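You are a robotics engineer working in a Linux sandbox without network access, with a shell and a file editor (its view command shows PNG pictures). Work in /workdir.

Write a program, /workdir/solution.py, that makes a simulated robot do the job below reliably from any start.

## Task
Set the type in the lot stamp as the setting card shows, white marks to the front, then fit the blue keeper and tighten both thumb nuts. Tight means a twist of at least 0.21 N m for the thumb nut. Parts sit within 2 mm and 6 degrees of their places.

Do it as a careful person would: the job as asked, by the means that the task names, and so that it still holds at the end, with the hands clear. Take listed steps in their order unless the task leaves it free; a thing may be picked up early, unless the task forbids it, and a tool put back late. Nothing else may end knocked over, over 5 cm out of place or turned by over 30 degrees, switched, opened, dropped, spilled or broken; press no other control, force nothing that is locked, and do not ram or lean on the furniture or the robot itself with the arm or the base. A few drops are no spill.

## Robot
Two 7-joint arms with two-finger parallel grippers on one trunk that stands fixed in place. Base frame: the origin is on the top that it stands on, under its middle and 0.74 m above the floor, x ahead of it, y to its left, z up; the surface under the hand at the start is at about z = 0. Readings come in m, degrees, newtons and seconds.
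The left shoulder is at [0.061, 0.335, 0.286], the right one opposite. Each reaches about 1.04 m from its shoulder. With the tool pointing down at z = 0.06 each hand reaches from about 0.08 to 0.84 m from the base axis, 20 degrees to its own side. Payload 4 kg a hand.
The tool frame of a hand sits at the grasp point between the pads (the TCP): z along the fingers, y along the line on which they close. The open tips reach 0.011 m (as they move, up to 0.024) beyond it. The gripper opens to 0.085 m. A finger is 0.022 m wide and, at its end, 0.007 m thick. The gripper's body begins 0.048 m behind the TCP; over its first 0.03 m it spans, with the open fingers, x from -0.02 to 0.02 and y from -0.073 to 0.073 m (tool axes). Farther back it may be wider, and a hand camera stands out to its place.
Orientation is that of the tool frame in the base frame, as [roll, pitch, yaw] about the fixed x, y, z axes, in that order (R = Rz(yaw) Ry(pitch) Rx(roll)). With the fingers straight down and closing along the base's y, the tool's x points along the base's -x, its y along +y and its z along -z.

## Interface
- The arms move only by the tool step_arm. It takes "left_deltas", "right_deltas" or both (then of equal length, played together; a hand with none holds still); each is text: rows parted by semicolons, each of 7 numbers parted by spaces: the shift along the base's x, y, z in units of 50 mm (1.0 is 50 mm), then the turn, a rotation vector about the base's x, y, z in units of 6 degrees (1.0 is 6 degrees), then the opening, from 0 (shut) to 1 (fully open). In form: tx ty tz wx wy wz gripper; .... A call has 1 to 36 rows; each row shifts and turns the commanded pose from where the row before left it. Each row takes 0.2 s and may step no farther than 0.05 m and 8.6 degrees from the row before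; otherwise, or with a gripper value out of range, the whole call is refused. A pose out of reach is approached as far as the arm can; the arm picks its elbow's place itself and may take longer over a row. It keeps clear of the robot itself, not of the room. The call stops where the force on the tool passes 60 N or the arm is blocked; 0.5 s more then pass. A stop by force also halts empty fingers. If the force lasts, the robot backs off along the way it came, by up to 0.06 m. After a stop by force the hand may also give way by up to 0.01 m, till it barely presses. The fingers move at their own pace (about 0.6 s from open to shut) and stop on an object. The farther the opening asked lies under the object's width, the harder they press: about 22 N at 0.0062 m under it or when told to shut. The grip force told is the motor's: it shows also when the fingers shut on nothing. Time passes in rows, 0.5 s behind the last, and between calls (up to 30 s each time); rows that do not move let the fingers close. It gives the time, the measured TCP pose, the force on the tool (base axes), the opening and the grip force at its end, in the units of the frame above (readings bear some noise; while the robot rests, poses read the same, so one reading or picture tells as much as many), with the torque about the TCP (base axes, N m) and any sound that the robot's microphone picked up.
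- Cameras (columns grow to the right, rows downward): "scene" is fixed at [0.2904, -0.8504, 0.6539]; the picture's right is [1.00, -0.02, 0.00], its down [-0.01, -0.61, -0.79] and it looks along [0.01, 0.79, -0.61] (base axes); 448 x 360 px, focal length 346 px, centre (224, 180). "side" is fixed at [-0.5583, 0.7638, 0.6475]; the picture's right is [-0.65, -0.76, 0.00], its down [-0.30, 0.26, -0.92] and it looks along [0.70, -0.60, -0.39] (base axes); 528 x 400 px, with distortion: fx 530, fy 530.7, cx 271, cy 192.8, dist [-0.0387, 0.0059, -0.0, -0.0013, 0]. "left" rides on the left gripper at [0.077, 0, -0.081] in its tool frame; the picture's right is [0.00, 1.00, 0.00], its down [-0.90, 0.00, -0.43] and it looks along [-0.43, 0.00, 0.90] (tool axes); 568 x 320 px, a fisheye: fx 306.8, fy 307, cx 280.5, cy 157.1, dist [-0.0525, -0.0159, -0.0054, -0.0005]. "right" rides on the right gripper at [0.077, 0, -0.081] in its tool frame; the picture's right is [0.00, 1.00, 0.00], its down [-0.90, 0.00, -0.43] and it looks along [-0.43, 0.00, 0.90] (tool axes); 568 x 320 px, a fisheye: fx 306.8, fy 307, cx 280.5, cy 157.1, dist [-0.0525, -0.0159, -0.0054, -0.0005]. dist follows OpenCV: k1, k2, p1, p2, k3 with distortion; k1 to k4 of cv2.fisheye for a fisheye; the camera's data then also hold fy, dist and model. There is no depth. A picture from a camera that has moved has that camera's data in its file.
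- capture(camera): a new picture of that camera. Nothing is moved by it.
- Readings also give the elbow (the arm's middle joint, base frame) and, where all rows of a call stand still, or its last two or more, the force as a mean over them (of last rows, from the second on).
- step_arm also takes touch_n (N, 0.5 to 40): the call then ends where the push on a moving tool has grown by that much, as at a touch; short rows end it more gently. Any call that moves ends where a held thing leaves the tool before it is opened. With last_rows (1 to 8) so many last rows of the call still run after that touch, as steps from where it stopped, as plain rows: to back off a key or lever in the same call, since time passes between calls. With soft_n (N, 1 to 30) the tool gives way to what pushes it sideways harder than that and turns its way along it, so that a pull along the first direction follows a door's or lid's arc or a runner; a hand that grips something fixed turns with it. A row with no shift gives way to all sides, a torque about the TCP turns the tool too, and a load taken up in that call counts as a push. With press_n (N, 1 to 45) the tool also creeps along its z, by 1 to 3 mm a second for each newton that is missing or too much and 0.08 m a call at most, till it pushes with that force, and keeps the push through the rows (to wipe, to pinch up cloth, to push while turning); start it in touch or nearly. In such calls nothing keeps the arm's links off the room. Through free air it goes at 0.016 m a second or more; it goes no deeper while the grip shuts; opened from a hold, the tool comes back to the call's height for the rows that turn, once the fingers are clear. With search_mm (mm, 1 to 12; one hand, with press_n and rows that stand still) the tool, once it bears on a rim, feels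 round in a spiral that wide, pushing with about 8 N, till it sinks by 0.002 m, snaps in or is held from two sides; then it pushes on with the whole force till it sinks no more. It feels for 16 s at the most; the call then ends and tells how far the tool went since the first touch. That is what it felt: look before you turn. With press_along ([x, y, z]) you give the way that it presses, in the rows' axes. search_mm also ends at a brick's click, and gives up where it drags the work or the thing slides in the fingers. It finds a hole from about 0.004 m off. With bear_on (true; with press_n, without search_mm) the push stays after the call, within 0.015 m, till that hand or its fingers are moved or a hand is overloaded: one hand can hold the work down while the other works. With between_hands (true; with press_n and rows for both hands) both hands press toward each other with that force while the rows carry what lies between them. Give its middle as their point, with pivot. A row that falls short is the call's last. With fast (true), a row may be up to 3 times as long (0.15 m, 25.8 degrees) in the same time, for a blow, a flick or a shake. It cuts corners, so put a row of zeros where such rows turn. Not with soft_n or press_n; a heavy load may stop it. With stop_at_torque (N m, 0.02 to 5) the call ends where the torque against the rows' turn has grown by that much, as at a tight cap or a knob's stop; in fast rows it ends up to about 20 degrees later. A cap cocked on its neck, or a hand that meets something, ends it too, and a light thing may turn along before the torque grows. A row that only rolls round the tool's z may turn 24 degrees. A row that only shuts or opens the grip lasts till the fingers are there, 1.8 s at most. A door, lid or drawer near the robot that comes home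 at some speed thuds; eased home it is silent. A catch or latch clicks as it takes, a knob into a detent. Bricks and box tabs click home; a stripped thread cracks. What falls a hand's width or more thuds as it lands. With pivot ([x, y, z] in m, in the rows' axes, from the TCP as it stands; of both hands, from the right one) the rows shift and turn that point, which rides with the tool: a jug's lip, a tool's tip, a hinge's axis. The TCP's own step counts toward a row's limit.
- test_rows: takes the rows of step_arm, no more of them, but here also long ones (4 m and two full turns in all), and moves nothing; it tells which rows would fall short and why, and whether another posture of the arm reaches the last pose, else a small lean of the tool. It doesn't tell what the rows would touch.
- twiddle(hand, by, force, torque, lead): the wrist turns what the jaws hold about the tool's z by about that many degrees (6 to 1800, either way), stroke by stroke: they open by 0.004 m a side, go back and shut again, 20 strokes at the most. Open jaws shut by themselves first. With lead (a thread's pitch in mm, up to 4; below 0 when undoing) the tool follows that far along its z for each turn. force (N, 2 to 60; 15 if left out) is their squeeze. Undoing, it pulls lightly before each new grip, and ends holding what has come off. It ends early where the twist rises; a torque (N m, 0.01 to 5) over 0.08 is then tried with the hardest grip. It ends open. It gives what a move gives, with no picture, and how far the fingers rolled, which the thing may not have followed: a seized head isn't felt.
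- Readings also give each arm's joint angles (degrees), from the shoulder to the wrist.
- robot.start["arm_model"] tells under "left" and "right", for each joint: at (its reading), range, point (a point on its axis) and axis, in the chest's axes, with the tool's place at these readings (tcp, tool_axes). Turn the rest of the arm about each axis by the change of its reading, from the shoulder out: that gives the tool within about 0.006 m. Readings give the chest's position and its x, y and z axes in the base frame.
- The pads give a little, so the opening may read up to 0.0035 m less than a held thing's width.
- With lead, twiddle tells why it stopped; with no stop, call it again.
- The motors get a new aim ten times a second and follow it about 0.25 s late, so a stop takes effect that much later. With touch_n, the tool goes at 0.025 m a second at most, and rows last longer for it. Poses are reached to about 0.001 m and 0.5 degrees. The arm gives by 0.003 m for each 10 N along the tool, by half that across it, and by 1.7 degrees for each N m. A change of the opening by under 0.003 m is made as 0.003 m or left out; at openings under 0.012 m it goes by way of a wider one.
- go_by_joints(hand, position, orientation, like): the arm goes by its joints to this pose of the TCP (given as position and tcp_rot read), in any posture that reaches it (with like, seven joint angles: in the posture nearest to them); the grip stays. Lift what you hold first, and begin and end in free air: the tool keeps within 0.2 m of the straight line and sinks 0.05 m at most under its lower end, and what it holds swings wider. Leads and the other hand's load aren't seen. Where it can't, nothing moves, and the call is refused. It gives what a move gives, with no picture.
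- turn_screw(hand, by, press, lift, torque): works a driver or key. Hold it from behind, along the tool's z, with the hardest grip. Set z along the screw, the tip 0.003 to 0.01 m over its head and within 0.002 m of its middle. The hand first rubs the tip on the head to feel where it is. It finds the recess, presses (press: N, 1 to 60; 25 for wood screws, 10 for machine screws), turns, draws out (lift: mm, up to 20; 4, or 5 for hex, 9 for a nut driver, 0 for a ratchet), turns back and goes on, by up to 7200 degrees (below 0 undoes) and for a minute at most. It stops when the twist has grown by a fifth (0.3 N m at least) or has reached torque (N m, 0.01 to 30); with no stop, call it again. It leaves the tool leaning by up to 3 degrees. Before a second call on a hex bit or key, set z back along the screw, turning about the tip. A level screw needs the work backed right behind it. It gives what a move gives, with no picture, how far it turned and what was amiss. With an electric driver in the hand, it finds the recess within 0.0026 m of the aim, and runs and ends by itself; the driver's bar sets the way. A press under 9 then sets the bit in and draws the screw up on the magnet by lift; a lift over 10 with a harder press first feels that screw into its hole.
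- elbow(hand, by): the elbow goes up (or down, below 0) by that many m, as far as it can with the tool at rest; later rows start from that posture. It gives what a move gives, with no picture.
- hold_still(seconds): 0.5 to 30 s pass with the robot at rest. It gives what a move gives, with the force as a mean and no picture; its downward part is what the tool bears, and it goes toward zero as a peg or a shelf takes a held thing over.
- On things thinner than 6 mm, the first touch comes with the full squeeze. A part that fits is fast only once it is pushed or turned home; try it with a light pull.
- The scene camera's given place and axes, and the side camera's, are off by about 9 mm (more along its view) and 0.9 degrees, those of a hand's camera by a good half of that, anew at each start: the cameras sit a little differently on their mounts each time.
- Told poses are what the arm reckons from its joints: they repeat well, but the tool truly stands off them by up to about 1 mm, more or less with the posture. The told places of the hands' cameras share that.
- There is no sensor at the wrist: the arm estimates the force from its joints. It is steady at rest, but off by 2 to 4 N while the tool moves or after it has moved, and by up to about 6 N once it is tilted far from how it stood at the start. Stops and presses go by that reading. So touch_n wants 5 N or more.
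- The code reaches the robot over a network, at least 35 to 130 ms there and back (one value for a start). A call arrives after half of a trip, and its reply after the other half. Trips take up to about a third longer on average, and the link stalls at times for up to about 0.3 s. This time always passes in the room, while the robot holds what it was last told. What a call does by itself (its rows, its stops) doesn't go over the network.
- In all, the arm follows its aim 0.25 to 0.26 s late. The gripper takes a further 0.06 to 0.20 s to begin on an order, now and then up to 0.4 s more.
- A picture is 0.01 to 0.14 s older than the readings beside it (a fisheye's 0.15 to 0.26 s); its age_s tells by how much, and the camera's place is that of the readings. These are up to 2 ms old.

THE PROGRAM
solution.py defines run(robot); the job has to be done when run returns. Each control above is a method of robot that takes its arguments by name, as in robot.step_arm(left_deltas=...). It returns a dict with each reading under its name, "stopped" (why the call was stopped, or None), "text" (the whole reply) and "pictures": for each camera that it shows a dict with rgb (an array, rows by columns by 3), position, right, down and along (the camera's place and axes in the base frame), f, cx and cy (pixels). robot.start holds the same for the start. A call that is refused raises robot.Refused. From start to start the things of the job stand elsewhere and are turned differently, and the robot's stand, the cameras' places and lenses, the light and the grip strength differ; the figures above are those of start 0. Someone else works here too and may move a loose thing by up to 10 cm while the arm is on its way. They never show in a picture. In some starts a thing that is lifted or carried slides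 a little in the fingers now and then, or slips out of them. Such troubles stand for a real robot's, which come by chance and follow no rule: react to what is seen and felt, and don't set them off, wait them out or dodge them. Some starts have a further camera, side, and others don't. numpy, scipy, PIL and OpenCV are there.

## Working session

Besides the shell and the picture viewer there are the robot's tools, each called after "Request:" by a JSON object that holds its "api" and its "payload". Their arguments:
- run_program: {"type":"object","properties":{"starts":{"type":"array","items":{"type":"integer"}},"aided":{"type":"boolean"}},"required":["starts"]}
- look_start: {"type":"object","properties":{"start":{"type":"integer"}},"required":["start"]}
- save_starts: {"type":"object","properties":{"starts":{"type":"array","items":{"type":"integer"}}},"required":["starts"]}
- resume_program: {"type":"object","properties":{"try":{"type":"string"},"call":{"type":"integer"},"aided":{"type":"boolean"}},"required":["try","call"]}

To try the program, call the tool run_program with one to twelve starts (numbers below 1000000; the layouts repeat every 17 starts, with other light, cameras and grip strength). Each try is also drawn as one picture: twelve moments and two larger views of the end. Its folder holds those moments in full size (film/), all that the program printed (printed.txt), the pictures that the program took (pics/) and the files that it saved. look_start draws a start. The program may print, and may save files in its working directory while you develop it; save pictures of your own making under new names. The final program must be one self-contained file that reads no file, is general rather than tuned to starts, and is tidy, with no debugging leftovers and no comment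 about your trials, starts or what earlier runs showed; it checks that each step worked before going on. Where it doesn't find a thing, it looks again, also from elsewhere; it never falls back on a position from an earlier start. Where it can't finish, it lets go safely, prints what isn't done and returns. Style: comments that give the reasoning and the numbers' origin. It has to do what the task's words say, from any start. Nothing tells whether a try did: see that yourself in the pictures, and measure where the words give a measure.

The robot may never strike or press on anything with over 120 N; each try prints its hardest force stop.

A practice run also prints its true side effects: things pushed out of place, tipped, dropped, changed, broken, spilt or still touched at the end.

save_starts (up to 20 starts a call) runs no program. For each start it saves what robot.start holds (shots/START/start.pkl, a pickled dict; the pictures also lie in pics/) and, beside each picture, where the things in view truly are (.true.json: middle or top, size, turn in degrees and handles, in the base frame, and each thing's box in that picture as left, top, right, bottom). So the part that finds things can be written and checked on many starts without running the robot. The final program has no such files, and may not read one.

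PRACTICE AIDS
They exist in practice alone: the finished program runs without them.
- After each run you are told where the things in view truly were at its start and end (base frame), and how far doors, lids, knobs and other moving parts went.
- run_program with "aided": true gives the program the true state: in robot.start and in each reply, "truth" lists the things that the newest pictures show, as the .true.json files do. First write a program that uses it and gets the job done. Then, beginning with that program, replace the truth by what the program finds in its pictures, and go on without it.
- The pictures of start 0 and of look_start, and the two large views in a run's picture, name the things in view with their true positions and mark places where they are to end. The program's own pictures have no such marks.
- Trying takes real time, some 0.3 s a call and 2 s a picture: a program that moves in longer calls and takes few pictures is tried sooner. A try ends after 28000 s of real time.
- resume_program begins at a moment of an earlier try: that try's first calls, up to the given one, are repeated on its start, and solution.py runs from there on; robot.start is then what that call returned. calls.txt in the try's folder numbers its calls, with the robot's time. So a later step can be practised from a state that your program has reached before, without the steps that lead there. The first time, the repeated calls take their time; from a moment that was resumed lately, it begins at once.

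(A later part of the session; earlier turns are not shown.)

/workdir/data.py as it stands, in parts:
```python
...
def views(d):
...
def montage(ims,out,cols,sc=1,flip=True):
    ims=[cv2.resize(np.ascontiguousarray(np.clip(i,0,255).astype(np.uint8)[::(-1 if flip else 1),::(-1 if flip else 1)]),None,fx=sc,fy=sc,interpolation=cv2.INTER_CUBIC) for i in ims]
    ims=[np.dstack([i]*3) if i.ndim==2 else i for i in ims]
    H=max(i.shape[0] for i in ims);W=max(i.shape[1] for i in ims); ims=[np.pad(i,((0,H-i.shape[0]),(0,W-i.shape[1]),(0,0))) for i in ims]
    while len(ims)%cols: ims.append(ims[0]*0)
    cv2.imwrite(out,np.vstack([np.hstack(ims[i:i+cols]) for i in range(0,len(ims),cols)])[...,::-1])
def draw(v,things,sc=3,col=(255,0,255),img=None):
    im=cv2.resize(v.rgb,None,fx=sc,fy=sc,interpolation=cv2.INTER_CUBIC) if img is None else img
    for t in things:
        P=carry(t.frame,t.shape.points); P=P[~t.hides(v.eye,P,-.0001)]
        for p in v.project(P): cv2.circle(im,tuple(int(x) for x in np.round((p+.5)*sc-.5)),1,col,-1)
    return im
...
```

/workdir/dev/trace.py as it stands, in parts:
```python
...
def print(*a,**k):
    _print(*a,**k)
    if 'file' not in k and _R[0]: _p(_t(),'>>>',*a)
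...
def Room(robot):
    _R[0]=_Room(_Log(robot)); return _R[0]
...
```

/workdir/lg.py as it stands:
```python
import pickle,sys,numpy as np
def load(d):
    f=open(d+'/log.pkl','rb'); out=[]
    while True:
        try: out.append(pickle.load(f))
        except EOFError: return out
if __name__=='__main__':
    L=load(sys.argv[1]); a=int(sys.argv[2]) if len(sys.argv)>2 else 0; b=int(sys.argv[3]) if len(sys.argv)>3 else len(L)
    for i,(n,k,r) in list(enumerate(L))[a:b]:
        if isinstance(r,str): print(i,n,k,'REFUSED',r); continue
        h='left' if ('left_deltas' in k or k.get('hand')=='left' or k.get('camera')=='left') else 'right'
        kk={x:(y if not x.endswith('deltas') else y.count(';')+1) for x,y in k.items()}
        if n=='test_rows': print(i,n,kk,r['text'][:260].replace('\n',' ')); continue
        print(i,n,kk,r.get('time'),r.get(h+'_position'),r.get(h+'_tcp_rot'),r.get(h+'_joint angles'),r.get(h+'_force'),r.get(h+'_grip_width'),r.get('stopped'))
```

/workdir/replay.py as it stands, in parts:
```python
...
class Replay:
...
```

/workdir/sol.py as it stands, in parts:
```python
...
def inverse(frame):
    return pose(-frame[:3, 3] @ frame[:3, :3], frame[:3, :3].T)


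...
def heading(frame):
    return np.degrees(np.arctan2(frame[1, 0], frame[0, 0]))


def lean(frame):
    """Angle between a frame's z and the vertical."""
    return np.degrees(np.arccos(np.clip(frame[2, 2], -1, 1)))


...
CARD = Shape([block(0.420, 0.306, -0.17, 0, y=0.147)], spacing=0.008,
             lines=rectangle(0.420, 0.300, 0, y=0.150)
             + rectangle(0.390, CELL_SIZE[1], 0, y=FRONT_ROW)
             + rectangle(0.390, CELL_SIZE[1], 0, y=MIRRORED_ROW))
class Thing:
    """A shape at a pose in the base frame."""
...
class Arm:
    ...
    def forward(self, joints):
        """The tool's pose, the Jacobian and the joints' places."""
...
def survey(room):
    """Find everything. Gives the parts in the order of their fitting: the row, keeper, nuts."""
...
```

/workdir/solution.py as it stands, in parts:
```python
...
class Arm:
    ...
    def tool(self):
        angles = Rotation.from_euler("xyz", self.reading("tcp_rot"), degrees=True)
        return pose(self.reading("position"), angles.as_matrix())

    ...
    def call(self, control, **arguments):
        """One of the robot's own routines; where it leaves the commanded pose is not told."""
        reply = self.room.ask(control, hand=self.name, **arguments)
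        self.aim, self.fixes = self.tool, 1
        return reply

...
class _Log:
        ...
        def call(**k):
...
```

View /workdir/runs/037_start26/film.png

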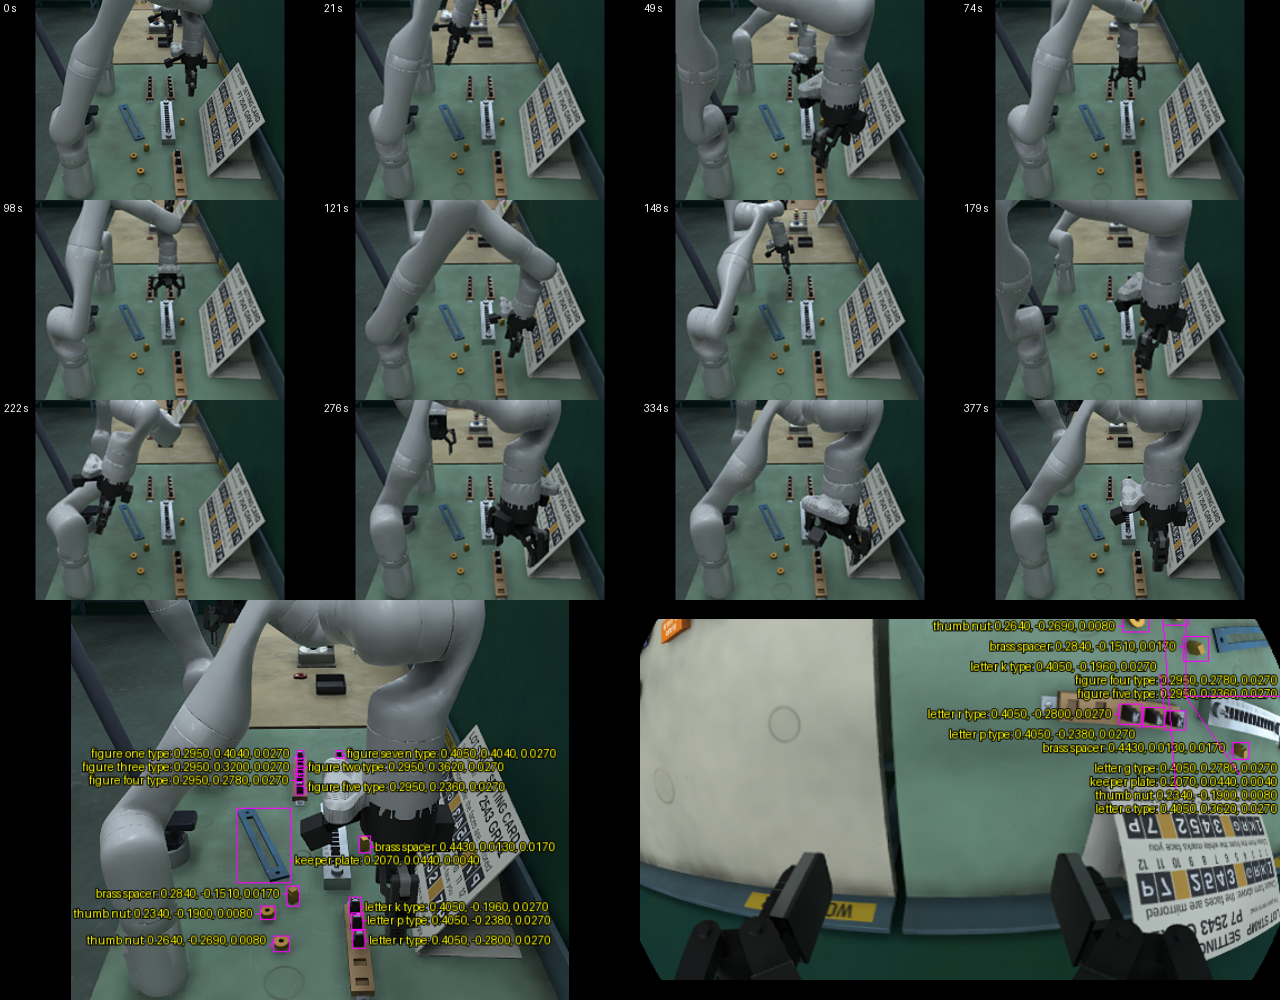

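```bash
cd /workdir && cat > t31.py <<'E'
import sys,sol; from data import *; from replay import Replay
class Done(Exception): pass
run=sys.argv[1]; ims=[]; f0=sol.fit
def fit_(shape,frame,views,*a,**k):
    r=f0(shape,frame,views,*a,**k)
    if shape is CARD:
        print(len(views),'sup %.2f'%r[1],[(np.round((inverse(room.chase.frame)@F)[:3,3]*1000).tolist(),round(heading(F),1),round(lean(F),1)) for F in(frame,r[0])])
        v=views[0]; ims.append(draw(v,[Thing(CARD,r[0])],1,(255,0,255),draw(v,[Thing(CARD,frame)],1,(255,255,0))))
    return r
sol.fit=fit_
def stop(*a): raise Done
sol.find_keeper=stop
room=Room(Replay(run))
try: sol.survey(room)
except Done: pass
montage(ims,'m.png',2,1.2)
E
python3 t31.py 037_start26; python3 lay.py | head -20
```

```text
4 sup 0.95 [([115.0, 152.0, 6.0], np.float64(-94.0), np.float64(60.0)), ([117.0, 151.0, 2.0], np.float64(-94.1), np.float64(59.9))]
1 sup 0.84 [([118.0, 148.0, 2.0], np.float64(-94.1), np.float64(59.9)), ([122.0, 146.0, 7.0], np.float64(-93.6), np.float64(59.8))]
[[-175.0, 175.0], [-126.0, 126.0], [-175.0, 175.0], [2.0, 145.0], [-175.0, 175.0], [-117.0, 117.0], [-175.0, 175.0]] [[-175.0, 175.0], [-126.0, 126.0], [-175.0, 175.0], [2.0, 145.0], [-175.0, 175.0], [-117.0, 117.0], [-175.0, 175.0]]
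0 C [ 0.38 -0.03] -90 L (-0.37,-0.31) R (0.30,-0.31) | spa(0.46,-0.01)89 spa(-0.03,-0.11)94 kee(0.11,-0.18)172 nut(0.21,-0.09) nut(0.29,-0.09)
1 C [0.32 0.02] -90 L (-0.32,-0.26) R (0.35,-0.26) | spa(0.49,-0.05)162 spa(0.29,-0.16)34 kee(-0.05,-0.18)162 car(0.12,0.23)179 nut(0.13,-0.14) nut(0.33,-0.09)
2 C [ 0.38 -0.03] -90 L (-0.37,-0.31) R (0.30,-0.31) | spa(0.43,-0.03)173 spa(0.31,0.11)173 kee(-0.04,-0.21)174 car(-0.12,0.19)175 nut(0.12,-0.10) nut(0.21,-0.05)
3 C [ 0.38 -0.03] -90 L (-0.37,-0.31) R (0.30,-0.31) | spa(0.12,-0.09)163 spa(0.13,-0.15)0 kee(-0.03,-0.19)23 car(-0.00,0.18)179 nut(0.24,-0.02) nut(0.35,-0.04)
4 C [0.32 0.02] -90 L (-0.32,-0.26) R (0.35,-0.26) | spa(0.22,-0.12)165 spa(0.34,-0.12)171 kee(0.11,-0.20)10 car(0.01,0.20)178 nut(0.16,-0.06) nut(0.28,-0.06)
5 C [ 0.38 -0.13] -90 L (-0.47,-0.31) R (0.21,-0.31) | spa(0.32,-0.00)60 spa(0.18,-0.16)122 kee(-0.04,-0.11)13 car(-0.10,0.19)6 nut(0.17,-0.06) nut(0.31,-0.05)
6 C [ 0.38 -0.08] -90 L (-0.42,-0.31) R (0.26,-0.31) | spa(0.00,0.11)40 spa(0.24,-0.02)12 kee(-0.01,-0.13)23 nut(0.17,-0.15) nut(0.27,-0.16)
7 C [ 0.38 -0.03] -90 L (-0.37,-0.31) R (0.30,-0.31) | spa(0.26,-0.16)129 spa(0.14,-0.12)62 kee(-0.03,-0.17)11 nut(0.22,-0.10) nut(0.26,-0.03)
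8 C [ 0.38 -0.03] -90 L (-0.37,-0.31) R (0.30,-0.31) | spa(0.41,0.16)0 spa(0.18,-0.01)2 kee(0.03,-0.14)172 nut(0.23,-0.06) nut(0.25,-0.13)
9 C [0.38 0.02] -90 L (-0.32,-0.31) R (0.35,-0.31) | spa(0.01,0.07)23 spa(0.17,-0.09)35 kee(-0.02,-0.17)20 car(0.11,0.24)176 nut(0.21,-0.14) nut(0.29,-0.11)
10 C [0.39 0.14] -135 L (0.09,-0.37) R (0.56,0.10) | spa(0.35,-0.07)4 spa(0.34,-0.03)175 kee(-0.09,-0.26)144 car(0.05,0.20)4 nut(0.17,-0.08) nut(0.23,-0.14)
11 C [ 0.38 -0.13] -90 L (-0.47,-0.31) R (0.21,-0.31) | spa(0.12,-0.11)102 spa(0.18,0.08)62 kee(0.06,-0.12)12 car(-0.03,0.21)178 nut(0.11,-0.20) nut(0.30,-0.17)
12 C [ 0.32 -0.13] -90 L (-0.47,-0.26) R (0.21,-0.26) | spa(0.23,0.12)60 spa(0.42,-0.04)15 kee(-0.02,-0.16)19 car(-0.01,0.24)177 nut(0.16,-0.18) nut(0.33,-0.11)
13 C [ 0.38 -0.13] -90 L (-0.47,-0.31) R (0.21,-0.31) | spa(0.32,0.19)8 spa(0.23,0.12)110 kee(0.02,-0.21)44 nut(0.16,-0.09) nut(0.35,-0.05)
14 C [ 0.38 -0.03] -90 L (-0.37,-0.31) R (0.30,-0.31) | spa(0.41,-0.14)55 spa(0.04,-0.09)82 kee(-0.09,-0.19)9 nut(0.15,-0.08) nut(0.23,-0.22)
15 C [ 0.38 -0.03] -90 L (-0.37,-0.31) R (0.30,-0.31) | spa(0.23,-0.16)143 spa(0.50,-0.01)75 kee(-0.02,-0.17)7 car(-0.06,0.21)170 nut(0.20,-0.07) nut(0.32,-0.06)
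16 C [ 0.38 -0.13] -90 L (-0.47,-0.31) R (0.21,-0.31) | spa(0.26,-0.16)147 spa(0.09,0.06)65 kee(-0.20,-0.25)12 car(0.07,0.22)2 nut(0.14,-0.07) nut(0.34,-0.08)
```

View /workdir/m.png

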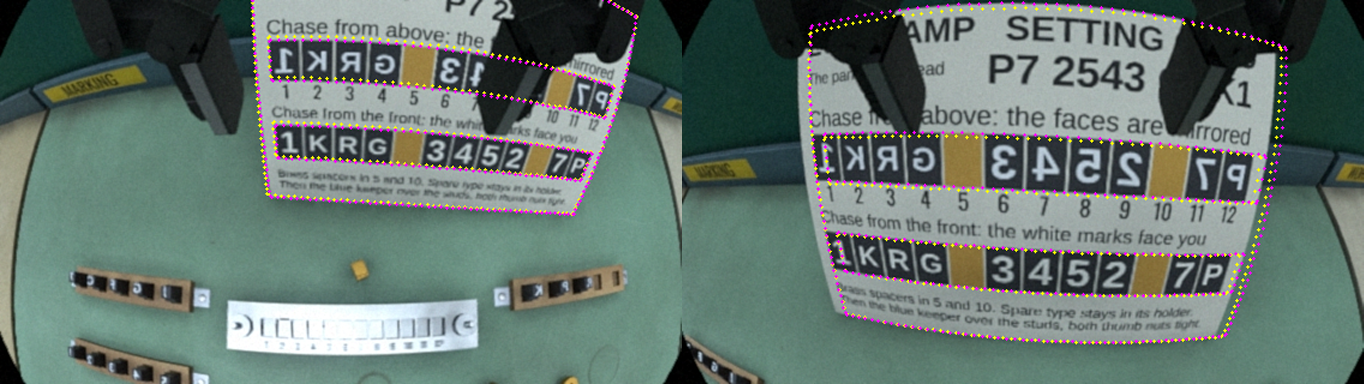

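```bash
cd /workdir && awk '/the right thumb nut/{f=1} f' runs/037_start23/trace.txt | grep -vE "locate_chase|free_hand|recover" | cut -c1-170 | head -90
```

```text
1035.3 #536 next_move == the right thumb nut thumb nut left 5/15 DETOUR
1038.4 #542 call left elbow  
1055.8 #550 call left go_by_joints  
1055.8 #555 reach_round TROUBLE the left arm finds no way to [ 0.212 -0.347  0.125]
1055.8 #555 >>> Trying again for the right thumb nut: the left arm finds no way to [ 0.212 -0.347  0.125].
1074.3 #568 call left elbow  
1092.5 #575 call left go_by_joints  
1100.1 #587 call left go_by_joints  
1111.2 #599 confirm True (274.6 -154.5 3.7|-0.8 17.4) sup 1.00 like 0.90
1111.2 #599 next_move == the right thumb nut thumb nut left 5/15 DETOUR
1128.5 #615 call left go_by_joints  
1128.5 #620 reach_round TROUBLE the left arm finds no way to [ 0.212 -0.347  0.125]
1128.5 #620 >>> Trying again for the right thumb nut: the left arm finds no way to [ 0.212 -0.347  0.125].
1143.7 #631 call left elbow  
1161.8 #638 call left go_by_joints  
1169.3 #650 call left go_by_joints  
1179.4 #661 confirm True (274.3 -154.6 3.7|0.8 17.4) sup 1.00 like 0.90
1179.4 #661 next_move == the right thumb nut thumb nut left 5/15 DETOUR
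1196.7 #677 call left go_by_joints  
1196.7 #682 reach_round TROUBLE the left arm finds no way to [ 0.207 -0.35   0.125]
1196.7 #682 >>> Trying again for the right thumb nut: the left arm finds no way to [ 0.207 -0.35   0.125].
1211.3 #693 call left elbow  
1229.4 #700 call left go_by_joints  
1236.9 #712 call left go_by_joints  
1247.2 #723 confirm True (273.7 -155.1 3.7|3.6 17.4) sup 1.00 like 0.90
1247.2 #723 next_move == the right thumb nut thumb nut left 5/15 DETOUR
1264.7 #739 call left go_by_joints  
1264.7 #744 reach_round TROUBLE the left arm finds no way to [ 0.206 -0.35   0.125]
1264.7 #744 >>> Trying again for the right thumb nut: the left arm finds no way to [ 0.206 -0.35   0.125].
1279.8 #755 call left elbow  
1297.8 #762 call left go_by_joints  
1305.5 #774 call left go_by_joints  
1315.7 #785 confirm True (273.4 -155.3 3.7|6.0 17.4) sup 1.00 like 0.89
1315.7 #785 next_move == the right thumb nut thumb nut left 5/15 DETOUR
1333.7 #801 call left go_by_joints  
1333.7 #806 reach_round TROUBLE the left arm finds no way to [ 0.206 -0.351  0.125]
1333.7 #806 >>> Trying again for the right thumb nut: the left arm finds no way to [ 0.206 -0.351  0.125].
1348.9 #817 call left elbow  
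1367.0 #824 call left go_by_joints  
1374.4 #836 call left go_by_joints  
1384.6 #847 confirm True (273.5 -154.8 3.7|8.4 17.4) sup 1.00 like 0.89
1384.6 #847 next_move == the right thumb nut thumb nut left 5/15 DETOUR
1402.6 #863 call left go_by_joints  
1402.6 #868 reach_round TROUBLE the left arm finds no way to [ 0.206 -0.351  0.125]
1402.6 #868 >>> Trying again for the right thumb nut: the left arm finds no way to [ 0.206 -0.351  0.125].
1417.3 #879 call left elbow  
1435.4 #886 call left go_by_joints  
1442.9 #898 call left go_by_joints  
1453.2 #909 confirm True (273.4 -154.9 3.7|11.0 17.4) sup 1.00 like 0.90
1453.2 #909 next_move == the right thumb nut thumb nut left 5/15 DETOUR
1471.1 #925 call left go_by_joints  
1471.1 #930 reach_round TROUBLE the left arm finds no way to [ 0.206 -0.351  0.125]
1471.1 #930 >>> Trying again for the right thumb nut: the left arm finds no way to [ 0.206 -0.351  0.125].
1486.3 #941 call left elbow  
1504.3 #948 call left go_by_joints  
1511.7 #960 call left go_by_joints  
1521.8 #971 confirm True (273.1 -155.4 3.7|13.6 17.4) sup 1.00 like 0.90
1521.8 #971 next_move == the right thumb nut thumb nut right 21/30 DETOUR
1528.8 #972 call right elbow  
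1545.1 #976 call right go_by_joints  
1550.9 #980 confirm True (272.6 -155.9 3.7|18.0 17.4) sup 0.84 like 0.99
1555.7 #984 confirm True (272.3 -155.4 3.7|19.3 17.4) sup 0.44 like 1.00
1560.3 #987 lift hold (-5.7 -0.0 -28.4|30.9 17.8 116.9) w 28.9
1563.3 #989 call right elbow  
1572.7 #992 call right go_by_joints  stopped (right hand): the held thing left the tool; the commanded pose is now the measured one
1572.7 #992 put_down TROUBLE the right arm finds no way to [ 0.267 -0.116  0.15 ]
1572.7 #992 >>> Trying again for the right thumb nut: the right arm finds no way to [ 0.267 -0.116  0.15 ].
1584.4 #1003 look_down [-0.13 -0.09  0.  ]
1587.6 #1007 look_down [-0.03 -0.03  0.  ]
1587.6 #1007 sightings n=2 0.42(-435 -50 12) 0.33(-405 -50 40)
1622.6 #1017 call right go_by_joints  
1627.5 #1021 recognise NUT n=2 cov 0.76 sup 0.66 (-432.9 -42.1 14.0|2.2 90.0)
1640.4 #1024 call right go_by_joints  
1645.0 #1028 recognise NUT n=3 cov 0.74 sup 0.77 (-432.6 -41.5 13.0|-0.3 89.8)
1645.0 #1028 relocate 
1645.0 #1028 next_move TROUBLE there is no way to take the thumb nut
1645.0 #1028 >>> Trying again for the right thumb nut: there is no way to take the thumb nut.
1667.9 #1038 confirm True (-432.6 -41.6 13.0|1.0 89.8) sup 0.66 like 0.93
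1667.9 #1038 next_move TROUBLE there is no way to take the thumb nut
1667.9 #1038 >>> Trying again for the right thumb nut: there is no way to take the thumb nut.
1693.4 #1049 confirm True (-433.2 -41.0 13.0|-0.0 89.8) sup 0.63 like 0.94
1693.4 #1049 next_move TROUBLE there is no way to take the thumb nut
1693.4 #1049 >>> Trying again for the right thumb nut: there is no way to take the thumb nut.
1718.8 #1060 confirm True (-432.7 -41.8 13.0|-1.5 89.8) sup 0.47 like 0.93
1718.8 #1060 next_move TROUBLE there is no way to take the thumb nut
1718.8 #1060 >>> Trying again for the right thumb nut: there is no way to take the thumb nut.
1744.3 #1071 confirm True (-432.4 -41.6 13.0|-0.8 89.8) sup 0.67 like 0.93
1744.3 #1071 install TROUBLE the thumb nut could not be fitted
1744.3 #1071 >>> Stopped, because the thumb nut could not be fitted. Not done: the right thumb nut.
```

```bash
cd /workdir && awk '/== pocket 11/{f=1} f' runs/037_start29/trace.txt | cut -c1-170 | head -40
```

```text
 647.9 #393 next_move == pocket 11 piece of type right 0/0 
 653.1 #397 confirm True (-383.9 30.2 8.0|1.6 0.0) sup 0.74 like 0.83
 658.2 #401 confirm True (-383.6 30.3 8.0|1.1 0.0) sup 0.81 like 0.89
 662.5 #404 lift TROUBLE the piece of type has slipped out of the fingers
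 662.5 #404 >>> Trying again for pocket 11: the piece of type has slipped out of the fingers.
 666.2 #407 free_hand 
 678.0 #412 locate_chase sup 0.63 0.58 0.58 0.58 (325.1, -129.0, -89.99)
 692.8 #419 confirm False (-383.2 29.9 8.0|0.3 0.0) sup 0.36 like 
 701.6 #423 look_down [-0.43 -0.    0.  ]
 707.4 #427 look_down [-0.33  0.06  0.  ]
 707.4 #427 sightings n=2 0.28(-420 15 12) 0.15(95 5 40) 0.14(130 5 12) 0.14(-255 30 12) 0.11(-385 30 12)
 732.0 #438 recognise TYPE n=2 cov 0.57 sup 0.85 (-416.8 -12.9 10.0|-169.4 90.0)
 732.0 #438 relocate 
 732.0 #438 recover 
 732.0 #438 next_move == pocket 11 piece of type right 0/0 DETOUR
 745.1 #443 confirm True (-416.7 -13.3 10.0|-168.6 90.0) sup 0.89 like 0.92
 749.9 #447 confirm True (-416.3 -13.3 10.0|-168.5 90.0) sup 0.66 like 1.00
 754.8 #450 lift hold (0.2 -19.0 -17.1|-0.1 -127.2 -127.2) w 39.2
 771.1 #457 put_down 
 771.1 #457 next_move TROUBLE there is no way to take the piece of type
 771.1 #457 >>> Trying again for pocket 11: there is no way to take the piece of type.
 773.5 #458 free_hand 
 779.2 #462 locate_chase sup 0.63 0.60 0.62 0.57 (324.9, -128.8, -89.94)
 785.9 #466 confirm True (-120.9 -80.2 10.0|0.6 90.0) sup 0.89 like 0.90
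 785.9 #466 recover 
 785.9 #466 next_move TROUBLE there is no way to take the piece of type
 785.9 #466 >>> Trying again for pocket 11: there is no way to take the piece of type.
 787.2 #467 free_hand 
 792.8 #471 locate_chase sup 0.63 0.60 0.60 0.61 (325.0, -128.6, -89.99)
 799.5 #475 confirm True (-120.9 -80.5 10.0|0.8 90.0) sup 0.90 like 0.90
 799.5 #475 recover 
 799.5 #475 next_move TROUBLE there is no way to take the piece of type
 799.5 #475 >>> Trying again for pocket 11: there is no way to take the piece of type.
 800.8 #476 free_hand 
 806.5 #480 locate_chase sup 0.58 0.60 0.60 0.59 (325.2, -129.0, -89.99)
 813.2 #484 confirm True (-121.4 -80.8 10.0|0.8 90.0) sup 0.93 like 0.89
 813.2 #484 recover 
 813.2 #484 next_move TROUBLE there is no way to take the piece of type
 813.2 #484 >>> Trying again for pocket 11: there is no way to take the piece of type.
 814.5 #485 free_hand 
```

```bash
cd /workdir && cat > lg3.py <<'E'
import lg,sys,numpy as np
L=lg.load('runs/'+sys.argv[1]); i=-1; a,b=int(sys.argv[2]),int(sys.argv[3]); last={}
for n,k,r in L:
    i+=not isinstance(r,str)
    if not isinstance(r,str): last.update(r)
    if not a<=i<b or n in('capture','hold_still'): continue
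    h='left' if ('left_deltas' in k or k.get('hand')=='left') else 'right'
    if n=='test_rows': print(i,'test',h,r['text'].replace('\n',' ')[:230]); continue
    print(i,n,h,np.round(k['like']).tolist() if 'like' in k else '',r if isinstance(r,str) else '',last[h+'_position'],last[h+'_tcp_rot'],last[h+'_joint angles'])
E
python3 lg3.py 037_start23 536 556 | cut -c1-260; echo; grep -n REFUSED runs/037_start31/trace.txt | cut -c1-60; for r in runs/03[567]*; do awk -v r=$r '/ lift hold/{h=1} /insert|put_down|free_hand/{h=0} /go_by_joints|elbow/&&h{print r,$0}' $r/trace.txt | cut -c1-100; done
```

```text
536 step_arm left   [0.3753, 0.042, 0.1155] [-179.9, 0.0, 148.5] [7.0, 43.0, -55.7, 104.9, 42.7, 55.9, 130.1]
537 test left left hand would fall short: row 14, 15, 16, 17 (row 14: the arm would meet the other arm; short by 0.028 m and 14.0 degrees; another posture of the arm reaches the last pose)
538 test left left hand would fall short: row 14, 15, 16, 17 (row 14: the arm would meet the other arm; short by 0.033 m and 18.0 degrees; another posture of the arm reaches the last pose)
539 test left left hand would fall short: row 14, 15, 16, 17 (row 14: the arm would meet the other arm; short by 0.019 m and 9.0 degrees; another posture of the arm reaches the last pose)
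540 test left left hand would fall short: row 14, 15, 16, 17 (row 14: the arm would meet the other arm; short by 0.027 m and 15.0 degrees; another posture of the arm reaches the last pose)
541 test left left hand would fall short: row 14, 15, 16, 17 (row 14: the arm would meet the other arm; short by 0.036 m and 17.0 degrees; another posture of the arm reaches the last pose)
542 elbow left   [0.3749, 0.042, 0.1153] [-179.9, -0.1, 148.5] [25.0, 32.5, -24.8, 105.6, 18.1, 45.9, 152.4]
543 test left left hand would fall short: row 14, 15, 16, 17 (row 14: the arm would meet the other arm; short by 0.027 m and 14.0 degrees; another posture of the arm reaches the last pose)
544 test left left hand would fall short: row 14, 15, 16, 17 (row 14: the arm would meet the other arm; short by 0.031 m and 18.0 degrees; another posture of the arm reaches the last pose)
545 test left left hand would fall short: row 14, 15, 16, 17 (row 14: the arm would meet the other arm; short by 0.017 m and 9.0 degrees; another posture of the arm reaches the last pose)
546 test left left hand would fall short: row 14, 15, 16, 17 (row 14: the arm would meet the other arm; short by 0.027 m and 15.0 degrees; another posture of the arm reaches the last pose)
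547 test left left hand would fall short: row 14, 15, 16, 17 (row 14: the arm would meet the other arm; short by 0.036 m and 17.0 degrees; another posture of the arm reaches the last pose)
548 test left every row is in reach
549 step_arm left   [0.241, -0.0491, 0.3602] [-179.9, -0.1, 148.5] [40.9, 17.6, -33.0, 78.7, 9.4, 86.5, 138.3]
550 go_by_joints left [65.0, 15.0, 1.0, 80.0, -0.0, 86.0, -89.0]  [0.2406, -0.0491, 0.3598] [-179.8, 0.2, 24.9] [66.3, 14.7, 2.8, 79.5, -0.9, 85.9, -88.5]
551 test left left hand would fall short: row 11, 12, 13, 14, 15 (row 11: the arm would meet the other arm; short by 0.035 m and 0.0 degrees; another posture of the arm reaches the last pose)
552 test left left hand would fall short: row 11, 12, 13, 14, 15 (row 11: the arm would meet the other arm; short by 0.038 m and 1.0 degrees; another posture of the arm reaches the last pose)
553 test left left hand would fall short: row 11, 12, 13, 14, 15 (row 11: the arm would meet the other arm; short by 0.027 m and 0.0 degrees; another posture of the arm reaches the last pose)
554 test left left hand would fall short: row 11, 12, 13, 14, 15 (row 11: the arm would meet the other arm; short by 0.038 m and 0.0 degrees; another posture of the arm reaches the last pose)
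555 test left left hand would fall short: row 10, 11, 12, 13, 14 (row 10: the arm would meet the other arm; short by 0.036 m and 0.0 degrees; another posture of the arm reaches the last pose)

15: 212.4 #129 >>>    REFUSED go_by_joints it found no way t
17: 214.8 #131 >>>    REFUSED go_by_joints it found no way t
19: 217.3 #133 >>>    REFUSED go_by_joints it found no way t
111: 507.9 #346 >>>    REFUSED go_by_joints it found no way 
128: 603.8 #398 >>>    REFUSED go_by_joints it found no way 
runs/035_start10  836.0 #432 call left go_by_joints  
runs/037_start23 1563.3 #989 call right elbow  
runs/037_start23 1572.7 #992 call right go_by_joints  stopped (right hand): the held thing left the 
runs/037_start31  603.8 #398 >>>    REFUSED go_by_joints it found no way there; nothing moved
runs/037_start31  603.8 #398 call TROUBLE go_by_joints was refused: it found no way there; nothing m
```

```bash
cd /workdir && python3 - <<'E'
import lg,numpy as np
for run,c in(('037_start23',551),):
    last={}; i=-1
    for n,k,r in lg.load('runs/'+run):
        if isinstance(r,str): continue
        i+=1; last.update(r)
        if i==c: print({k:v for k,v in last.items() if k.startswith('right_') and k[6:9] in('pos','tcp','joi','elb')})
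E
python3 lg3.py 037_start31 122 137 | cut -c1-220;  python3 lg3.py 037_start31 340 350 | cut -c1-220; python3 lg3.py 037_start31 386 401 | cut -c1-220; python3 lg3.py 037_start26 140 146 | cut -c1-220; cat mock.py; cat dry.py
```

```text
{'right_position': [0.3428, -0.613, 0.3602], 'right_tcp_rot': [-179.8, 0.0, -173.6], 'right_joint angles': [3.1, 18.6, 67.7, 84.9, -17.2, 87.7, -109.4], 'right_elbow': [0.2001, -0.3319, 0.683]}
124 test right every row is in reach
125 step_arm right   [0.294, -0.1776, 0.1383] [179.7, -0.2, -89.9] [-96.1, -68.8, -66.3, 128.7, -58.5, 93.8, -39.5]
128 test right every row is in reach
129 step_arm right   [0.2883, 0.0218, 0.3609] [179.7, -0.1, -0.2] [-78.5, -42.2, -81.0, 77.9, -43.0, 104.9, -13.2]
129 go_by_joints right [51.0, 15.0, -8.0, 79.0, 2.0, 86.0, 121.0] it found no way there; nothing moved [0.2883, 0.0218, 0.3609] [179.7, -0.1, -0.2] [-78.5, -42.2, -81.0, 77.9, -43.0, 104.9, -13.2]
130 test right every row is in reach
131 step_arm right   [0.2884, 0.0217, 0.3609] [179.7, -0.1, -0.2] [-78.5, -42.2, -81.0, 77.9, -43.0, 104.9, -13.2]
131 go_by_joints right [49.0, 15.0, -10.0, 79.0, 3.0, 86.0, 121.0] it found no way there; nothing moved [0.2884, 0.0217, 0.3609] [179.7, -0.1, -0.2] [-78.5, -42.2, -81.0, 77.9, -43.0, 104.9, -13.2]
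132 test right every row is in reach
133 step_arm right   [0.2884, 0.0218, 0.3598] [179.7, -0.1, -0.2] [-78.4, -42.2, -81.0, 78.1, -43.1, 104.8, -13.2]
133 go_by_joints right [49.0, 15.0, -11.0, 79.0, 3.0, 86.0, 120.0] it found no way there; nothing moved [0.2884, 0.0218, 0.3598] [179.7, -0.1, -0.2] [-78.4, -42.2, -81.0, 78.1, -43.1, 104.8, -13.2]
134 test right every row is in reach
135 step_arm right   [0.2957, -0.1836, 0.1394] [-179.9, -0.1, 90.2] [-99.3, -23.3, -111.7, 129.3, -30.9, 46.1, 98.6]
340 test right every row is in reach
341 step_arm right   [0.3346, -0.0301, 0.1711] [179.7, 15.0, 179.8] [-85.5, -87.6, -50.5, 114.6, -76.1, 110.7, -156.0]
344 test right every row is in reach
345 step_arm right   [0.3032, 0.0077, 0.3044] [179.9, 4.5, 43.0] [-84.4, -37.2, -99.3, 83.1, -34.6, 93.9, 25.9]
346 step_arm right   [0.2892, 0.0213, 0.3589] [-179.9, 0.0, 134.8] [-86.1, -23.1, -118.6, 78.5, -20.1, 90.0, 100.3]
346 go_by_joints right [57.0, 15.0, 0.0, 80.0, -0.0, 86.0, 33.0] it found no way there; nothing moved [0.2892, 0.0213, 0.3589] [-179.9, 0.0, 134.8] [-86.1, -23.1, -118.6, 78.5, -20.1, 90.0, 100.3]
347 test right every row is in reach
348 step_arm right   [0.2704, 0.2587, 0.3349] [-179.8, -20.1, -0.2] [-81.3, -56.7, -93.8, 40.7, -48.1, 99.7, -49.5]
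349 step_arm right   [0.2691, 0.2585, 0.3369] [-179.8, -20.1, -0.1] [-81.2, -56.6, -93.7, 40.5, -48.1, 99.9, -49.6]
386 step_arm right   [0.2582, 0.0894, 0.1251] [179.9, 30.2, -179.9] [-67.9, -40.4, -133.1, 108.2, 1.5, 33.0, 103.7]
389 step_arm right   [0.2597, 0.0889, 0.0518] [180.0, 30.3, -179.9] [-75.2, -46.6, -144.3, 110.8, 11.8, 23.1, 89.6]
390 step_arm right   [0.2591, 0.0891, 0.0274] [-180.0, 30.2, -179.9] [-77.6, -48.9, -148.1, 111.1, 18.4, 20.5, 81.9]
393 step_arm right   [0.259, 0.0893, 0.0276] [179.9, 30.2, -179.9] [-77.6, -48.9, -148.1, 111.2, 18.3, 20.5, 81.9]
394 step_arm right   [0.2588, 0.089, 0.0432] [179.9, 30.1, -179.9] [-77.6, -46.6, -148.0, 111.1, 18.6, 22.5, 82.8]
395 step_arm right   [0.2593, 0.0897, 0.1251] [179.9, 30.1, 180.0] [-76.8, -36.2, -147.3, 108.5, 19.3, 34.1, 87.6]
396 step_arm right   [0.2586, 0.0885, 0.1498] [179.9, 30.1, 180.0] [-76.2, -33.3, -146.9, 107.3, 19.3, 37.9, 89.1]
397 test right every row is in reach
398 step_arm right   [0.2891, 0.0219, 0.3602] [-179.9, -0.1, -179.9] [-104.2, -16.7, -149.0, 78.8, -8.5, 87.0, 134.8]
398 go_by_joints right [48.0, 15.0, -11.0, 79.0, 3.0, 86.0, 120.0] it found no way there; nothing moved [0.2891, 0.0219, 0.3602] [-179.9, -0.1, -179.9] [-104.2, -16.7, -149.0, 78.8, -8.5, 87.0, 134.8]
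399 step_arm right   [0.2892, 0.0219, 0.3603] [180.0, -0.1, -179.9] [-104.2, -16.6, -149.0, 78.8, -8.5, 86.9, 134.8]
400 step_arm right   [0.2891, 0.0219, 0.3602] [180.0, -0.1, -179.9] [-104.2, -16.6, -149.0, 78.8, -8.5, 86.9, 134.8]
140 test right right hand would fall short: row 20, 21, 22, 23 (row 20: the arm would meet the other arm; short by 0.018 m and 4.0 degrees; no clear posture reaches the last pose from here)
141 test right right hand would fall short: row 20, 21, 22, 23 (row 20: the arm would meet the other arm; short by 0.03 m and 6.0 degrees; no clear posture reaches the last pose from here)
142 test right every row is in reach
143 step_arm right   [0.3279, -0.131, 0.3535] [179.8, -5.6, 43.0] [-69.3, -22.3, -75.0, 97.8, -24.9, 83.9, 39.3]
144 step_arm right   [0.2641, 0.0366, 0.36] [179.9, -0.1, 135.0] [-80.6, -24.0, -115.3, 78.4, -21.7, 90.7, 98.0]
144 go_by_joints right [61.0, 15.0, 0.0, 80.0, -0.0, 86.0, 29.0] it found no way there; nothing moved [0.2641, 0.0366, 0.36] [179.9, -0.1, 135.0] [-80.6, -24.0, -115.3, 78.4, -21.7, 90.7, 98.0]
145 test right every row is in reach
"""Kinematic stand-in built from the published arm model, for checking plans offline."""
import numpy as np,pickle
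from sol import *
import lay
class Mock:
    class Refused(Exception): pass
    def __init__(s,n):
        s.start=lay.start(n); s.R=Room(s); s.arms={a.name:a for a in s.R.arms}
        s.q={k:a.joints for k,a in s.arms.items()}; s.w={k:.085 for k in s.q}; s.t=0; s.calls={}; s.least=1; s.bad=[]
    def cnt(s,k): s.calls[k]=s.calls.get(k,0)+1
    def reply(s,stopped=None):
        r={'time':s.t,'stopped':stopped,'text':''}
        for k,a in s.arms.items():
            T,_,p=a.forward(s.q[k]); r[k+'_position']=T[:3,3].tolist(); r[k+'_tcp_rot']=Rotation.from_matrix(T[:3,:3]).as_euler('xyz',True).tolist()
            r[k+'_joint angles']=np.degrees(s.q[k]).round(2).tolist(); r[k+'_grip_width']=s.w[k]; r[k+'_elbow']=p[3]; r[k+'_force']=[0,0,0]
        return r
    def skel(s,k,q):
        T,_,p=s.arms[k].forward(q); P=[s.arms[k].foot,p[1],p[3],p[5],carry(T,(0,0,-.06))]
        return np.vstack([np.linspace(a,b,8) for a,b in zip(P,P[1:])]+[carry(T,[(.06,0,-.1)])])
    def gap(s,k,q):
        o='left' if k=='right' else 'right'
        return norm(s.skel(k,q)[:,None]-s.skel(o,s.q[o])[None],axis=2).min()-.095
    def sim(s,kw):
        k='left' if 'left_deltas' in kw else 'right'; a=s.arms[k]; T=a.forward(s.q[k])[0]; path=[]
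        for r in kw[k+'_deltas'].split(';'):
            v=np.array(r.split(),float); T=advance(T,v[:3]*.05,np.radians(v[3:6]*6)); path.append(T)
        tr=a.follow(s.q[k],path)
        ok=tr is not None and (tr>a.limits[:,0]-.1*np.eye(7)[5]).all() and (tr<a.limits[:,1]).all()
        g=min(s.gap(k,q) for q in tr[::-2]) if ok else 0
        return k,tr,ok,g,len(path),v[6]
    def test_rows(s,**kw):
        s.cnt('test'); k,tr,ok,g,n,_=s.sim(kw); return {'text':'every row is in reach' if ok and g>.01 else 'fall short'}
    def step_arm(s,**kw):
        s.cnt('step'); k,tr,ok,g,n,w=s.sim(kw); s.t+=n*.2+.5; s.w[k]=w*.085
        if not ok: s.bad.append('limit'); return s.reply('blocked')
        s.least=min(s.least,g); s.q[k]=tr[-1]; return s.reply()
    def hold_still(s,seconds): s.t+=seconds; return s.reply()
    def elbow(s,hand,by):
        s.cnt('elbow'); a=s.arms[hand]; q=s.q[hand]; T=a.forward(q)[0]
        for _ in range(60):
            _,J,p=a.forward(q); n=np.linalg.svd(J)[2][-1]
            c=[a.follow(q+d*.05*n,[T]) for d in(1,-1)]; c=[t[-1] for t in c if t is not None and (t[-1]>a.limits[:,0]).all() and (t[-1]<a.limits[:,1]).all()]
            c=[x for x in c if a.forward(x)[2][3,2]>p[3,2]+1e-5]
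            if not c: break
            q=c[0]
        s.q[hand]=q; s.t+=3; return s.reply()
    def go_by_joints(s,hand,position,like,orientation):
        s.cnt('joints'); a=s.arms[hand]; tr=a.follow(np.radians(like),[pose(position,Rotation.from_euler('xyz',orientation,True).as_matrix())])
        if tr is None: raise s.Refused('no')
        s.q[hand]=tr[-1]; s.t+=5; return s.reply()
import sys,time,numpy as np,lay
from sol import *
from mock import Mock
SEAT={}
for row,(x0,y) in zip(('12345','7CFGJ','KPR'),((-.384,-.08),(-.384,.03),(.216,.03))):
    for i,c in enumerate(row): SEAT[c]=(x0+.042*i,y)
CARDS={0:(0.568,-0.075,-85)}
def world(n):
    m=Mock(n); room=Room(m); T=lay.truths(n); C=lay.chase_of(T)
    room.chase=Thing(CHASE,C,'chase'); room.things=[room.chase]+[Thing(HOLDER,C@shift(x,y),'holder') for x,y in((-.3,-.08),(-.3,.03),(.3,.03))]
    room.things+=[Thing(TYPE,C@shift(*SEAT[c],.008),c) for c in SEAT]
    room.walls=[Thing(Shape([((-2,.33,0),(2,1,2))]),C)]
    card=C@shift(0,.14)
    for t in T:
        F=flat(*t['centre'][:2],t['yaw'])
        if 'card' in t['name']: card=F@shift(0,-.0965)
        if 'nut' in t['name']: room.things.append(Thing(NUT,F,'nut'))
        if 'keeper' in t['name']: room.things.append(Thing(KEEPER,F,'keeper'))
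        if 'spacer' in t['name']:
            if t['tilt']==90: F=F@shift(z=.01)@turn(X,90)@shift(z=-.017)
            if t['tilt']==61: F=F@shift(z=.014)@turn(Y,-61)@shift(z=-.017)
            room.things.append(Thing(SPACER,F,'_'))
    room.walls.append(Thing(CARD,card@turn(X,62)))
    room.worker=room.arms[n!=10]
    for a in room.arms: a.calibrated=True
    return m,room
def do(m,room,part,goals,log):
    for k in range(4):
        t=time.time(); final=True
        mv=direct_move(room,part,goals)
        if mv is None: final=False; mv=detour(room,part)
        if mv is None: log.append(part.name+':NONE'); return
        a=mv.arm; log.append('%s:%s%d/%d%s'%(part.name,a.name[0],slant(mv.pick).round(),slant(mv.place).round(),'' if final else '*'))
        try:
            a.set_grip(.085); a.travel(overhead(mv.pick),[mv.pick]); a.set_grip(mv.grasp.width); a.go([mv.pick]); room.things.remove(part); a.load=part; a.hold=inverse(mv.grasp.tool)
            a.go([overhead(mv.pick)]); a.travel(overhead(mv.place),[mv.place]); a.go([mv.place]); a.load=None; part.frame=mv.goal; part.set_aside=True; room.things.append(part); a.go([overhead(mv.place)])
        except Trouble as e: log.append('TROUBLE(%s)'%e); a.load=None; return
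        if time.time()-t>8: log.append('[%ds]'%(time.time()-t))
        if final: return
if __name__=='__main__':
  for n in map(int,sys.argv[1:]):
    t=time.time(); m,room=world(n); C=room.chase.frame; log=[]; done=[]
    for a in room.arms: a.go([at_height(a.tool,.36)])
    for c,x in list(zip('1KRG_3452_7P',POCKETS))+[('keeper',0),('nut',-.122),('nut',.122)]:
        p=[t for t in room.things if t.name==c and t not in done][0]; done.append(p)
        G=C@shift(x,0,{'keeper':.046,'nut':.054}.get(c,.02))
        do(m,room,p,G,log)
    print(n,' '.join(log),'|',round(m.t),m.calls,round(m.least,3),m.bad,round(time.time()-t))
```

```bash
cd /workdir && cat > t32.py <<'E'
import lg,sys,glob,pickle,numpy as np; from sol import *
class R:
    class Refused(Exception): pass
out=[]
for run in sorted(glob.glob('runs/03[5-7]*')):
    L=lg.load(run); r=R(); r.start=L[0][2]; room=Room(r); last={}
    for n,k,rep in L:
        if n=='go_by_joints':
            a=[x for x in room.arms if x.name==k['hand']][0]; q0=np.radians(last[a.name+'_joint angles']); q1=np.radians(k['like'])
            P=np.array([a.forward(q0+s*(q1-q0))[0][:3,3] for s in np.linspace(0,1,21)]); d=P-P[0]
            o=[x for x in room.arms if x is not a][0]
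            out.append((isinstance(rep,str),run[5:],a.name,np.degrees(q0).round().astype(int).tolist(),np.degrees(q1).round().astype(int).tolist(),'dev %.2f sink %.3f'%(norm(d,axis=1).max(),-d[:,2].min()),'' if isinstance(rep,str) else 't %.1f'%(rep['time']-last['time'])))
        if not isinstance(rep,str): last.update({x:y for x,y in rep.items() if x!='pictures'})
    del L
seen=set()
for o in sorted(out,key=lambda o:(o[0],o[5]))[::-1]:
    key=(o[0],tuple(np.array(o[3])//8))
    if key not in seen and len(seen)<26: print(*o); seen.add(key)
print(len(out))
E
python3 t32.py
```

```text
True 037_start31 right [-78, -42, -81, 78, -43, 105, -13] [51, 15, -8, 79, 2, 86, 121] dev 0.18 sink 0.001 
True 037_start26 right [-75, -42, -81, 78, -43, 104, -107] [61, 15, 0, 80, 0, 86, 29] dev 0.18 sink -0.000 
True 037_start26 right [-74, -41, -82, 78, -42, 104, -62] [63, 15, 4, 80, -1, 86, -143] dev 0.18 sink -0.000 
True 037_start26 right [-81, -24, -115, 78, -22, 91, 98] [61, 15, 0, 80, 0, 86, 29] dev 0.13 sink 0.000 
True 037_start31 right [-104, -17, -149, 79, -8, 87, 135] [48, 15, -11, 79, 3, 86, 120] dev 0.12 sink 0.000 
False 037_start29 right [-81, -36, -90, 78, -37, 100, -152] [55, 15, 2, 80, 0, 86, -142] dev 0.17 sink 0.000 t 6.7
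False 035_start1 right [23, 35, -83, 78, 35, 96, 34] [104, 18, 52, 81, -14, 88, -141] dev 0.08 sink 0.075 t 9.6
False 035_start16 right [1, 44, -97, 78, 45, 103, 47] [47, 15, 2, 80, 0, 86, -135] dev 0.06 sink 0.053 t 9.9
False 035_start10 left [-15, 24, -60, 78, 21, 90, 137] [49, 16, 36, 81, -9, 87, -143] dev 0.04 sink 0.035 t 14.8
False 035_start10 left [51, 16, 38, 80, -10, 87, 122] [-14, 24, -59, 78, 20, 89, -88] dev 0.04 sink 0.035 t 11.3
False 037_start23 right [13, 25, -62, 78, 21, 90, 96] [62, 15, 14, 80, -3, 86, -79] dev 0.02 sink 0.024 t 2.5
False 035_start1 right [82, 15, 20, 80, -5, 86, -153] [30, 24, -58, 78, 20, 89, -12] dev 0.02 sink 0.024 t 7.9
False 037_start23 left [45, 17, -27, 79, 8, 86, 108] [102, 19, 54, 81, -15, 88, -139] dev 0.02 sink 0.022 t 13.2
False 037_start23 left [49, 16, -22, 79, 6, 86, 110] [102, 19, 54, 81, -15, 88, -139] dev 0.02 sink 0.020 t 13.3
False 036_start0 right [17, 26, -65, 78, 24, 90, 56] [57, 15, 0, 80, 0, 86, -143] dev 0.02 sink 0.020 t 10.7
False 037_start32 right [17, 26, -64, 78, 23, 90, 56] [57, 15, 0, 80, 0, 86, -143] dev 0.02 sink 0.018 t 10.8
False 037_start32 right [58, 15, 2, 80, 0, 86, -146] [19, 24, -60, 78, 21, 89, -22] dev 0.02 sink 0.017 t 7.0
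False 037_start23 left [53, 16, -16, 79, 4, 86, 112] [102, 19, 54, 81, -15, 88, -139] dev 0.02 sink 0.017 t 13.3
False 037_start23 left [54, 15, -15, 79, 4, 86, 112] [102, 19, 54, 81, -15, 88, -139] dev 0.02 sink 0.016 t 13.4
False 037_start32 right [50, 15, -9, 79, 2, 86, -149] [20, 23, -58, 78, 20, 89, -69] dev 0.01 sink 0.012 t 4.8
False 037_start26 left [22, 22, -53, 78, 17, 88, 106] [58, 15, 0, 80, 0, 86, 32] dev 0.01 sink 0.012 t 4.5
False 036_start19 right [22, 23, -54, 78, 18, 89, 61] [57, 15, 0, 80, 0, 86, -143] dev 0.01 sink 0.012 t 11.0
False 037_start22 right [9, 22, -54, 78, 18, 88, 74] [42, 15, -3, 79, 1, 86, 138] dev 0.01 sink 0.011 t 4.0
False 035_start10 left [43, 15, 26, 80, -6, 86, -152] [1, 17, -31, 79, 9, 86, 143] dev 0.01 sink 0.011 t 15.6
False 035_start10 left [65, 20, 61, 81, -18, 88, -141] [31, 15, 10, 80, -2, 86, 143] dev 0.01 sink 0.010 t 14.9
False 035_start1 left [62, 15, -4, 79, 1, 86, 25] [30, 22, -52, 78, 17, 88, -143] dev 0.01 sink 0.010 t 9.2
68
```

```bash
cd /workdir && cat > t33.py <<'E'
import lg,sys,glob,pickle,numpy as np,cv2
im=np.full((330,720,3),255,np.uint8); Q={}
for run in sorted(glob.glob('runs/03[5-7]*')):
    L=lg.load(run); q=np.array([r[h+'_joint angles'] for n,k,r in L if not isinstance(r,str) and n=='step_arm' for h in('left','right') if h+'_deltas' in k]); del L
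    bad=(q[:,1]<0).sum(); print(run[5:],len(q),'q2<0:',bad,'min q2 %.0f'%q[:,1].min(),'max|q3| %.0f'%np.abs(q[:,2]).max(),'|q3|>100:',(np.abs(q[:,2])>100).sum(), 'q6<0',(q[:,5]<0).sum())
E
python3 t33.py
```

```text
035_start1 371 q2<0: 1 min q2 -9 max|q3| 123 |q3|>100: 6 q6<0 0
035_start10 428 q2<0: 11 min q2 -32 max|q3| 120 |q3|>100: 3 q6<0 0
035_start16 277 q2<0: 2 min q2 -42 max|q3| 117 |q3|>100: 7 q6<0 0
035_start3 279 q2<0: 0 min q2 6 max|q3| 108 |q3|>100: 7 q6<0 0
036_start0 250 q2<0: 42 min q2 -75 max|q3| 145 |q3|>100: 45 q6<0 0
036_start19 232 q2<0: 0 min q2 12 max|q3| 90 |q3|>100: 0 q6<0 0
036_start21 254 q2<0: 1 min q2 -21 max|q3| 123 |q3|>100: 8 q6<0 0
036_start28 270 q2<0: 3 min q2 -44 max|q3| 137 |q3|>100: 5 q6<0 0
037_start22 255 q2<0: 106 min q2 -83 max|q3| 118 |q3|>100: 8 q6<0 0
037_start23 347 q2<0: 0 min q2 5 max|q3| 103 |q3|>100: 1 q6<0 0
037_start24 236 q2<0: 143 min q2 -77 max|q3| 161 |q3|>100: 142 q6<0 0
037_start26 69 q2<0: 23 min q2 -61 max|q3| 115 |q3|>100: 2 q6<0 0
037_start29 240 q2<0: 1 min q2 -36 max|q3| 90 |q3|>100: 0 q6<0 0
037_start30 246 q2<0: 2 min q2 -47 max|q3| 86 |q3|>100: 0 q6<0 0
037_start31 316 q2<0: 178 min q2 -88 max|q3| 152 |q3|>100: 92 q6<0 0
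037_start32 381 q2<0: 1 min q2 -4 max|q3| 108 |q3|>100: 2 q6<0 0
```

```bash
cd /workdir && cat > dev/swing.py <<'E'

def run(robot):
    import pickle
    now=robot.start; first=pickle.load(open('/workdir/runs/037_start31/log.pkl','rb'))[2]
    class R:
        start=first; Refused=robot.Refused
        def __getattr__(s,n): return getattr(robot,n)
    room=Room(R()); room.readings.update(now); a=room.arms[1]
    print(np.degrees(a.joints), np.degrees(room.arms[0].joints), room.arms[0].tool[:3,3])
    def to(q):
        T=a.forward(q)[0]; t=room.readings['time']
        try:
            r=a.call('go_by_joints',position=T[:3,3].tolist(),orientation=Rotation.from_matrix(T[:3,:3]).as_euler('xyz',True).tolist(),like=np.degrees(q).tolist())
            print('ok',np.degrees(q).round(),np.degrees(a.joints).round(),T[:3,3].round(3),r['stopped'],round(r['time']-t,1)); return True
        except Trouble as e: print('no',np.degrees(q).round(),T[:3,3].round(3),e); return False
    q0=a.joints; q1=np.radians([51,15,-8,79,2,86,121.])
    to(q1)
    for s in (1/2,1): to(q0+s*(q1-q0))
    print('back'); 
    for s in (3/4,1/2,1/4,0): to(q0+s*(q1-q0))
    print('again')
    for s in (1/4,1/2,3/4,1): to(q0+s*(q1-q0))
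E
cat src/*.py dev/swing.py > solution.py; sed -n 125,132p runs/037_start31/calls.txt | cut -c1-100
```

```text
125 203.5 s step_arm
126 204.7 s hold_still
127 204.7 s capture
128 207.8 s test_rows
129 212.4 s step_arm
130 213.2 s test_rows
131 214.8 s step_arm
132 215.7 s test_rows
```

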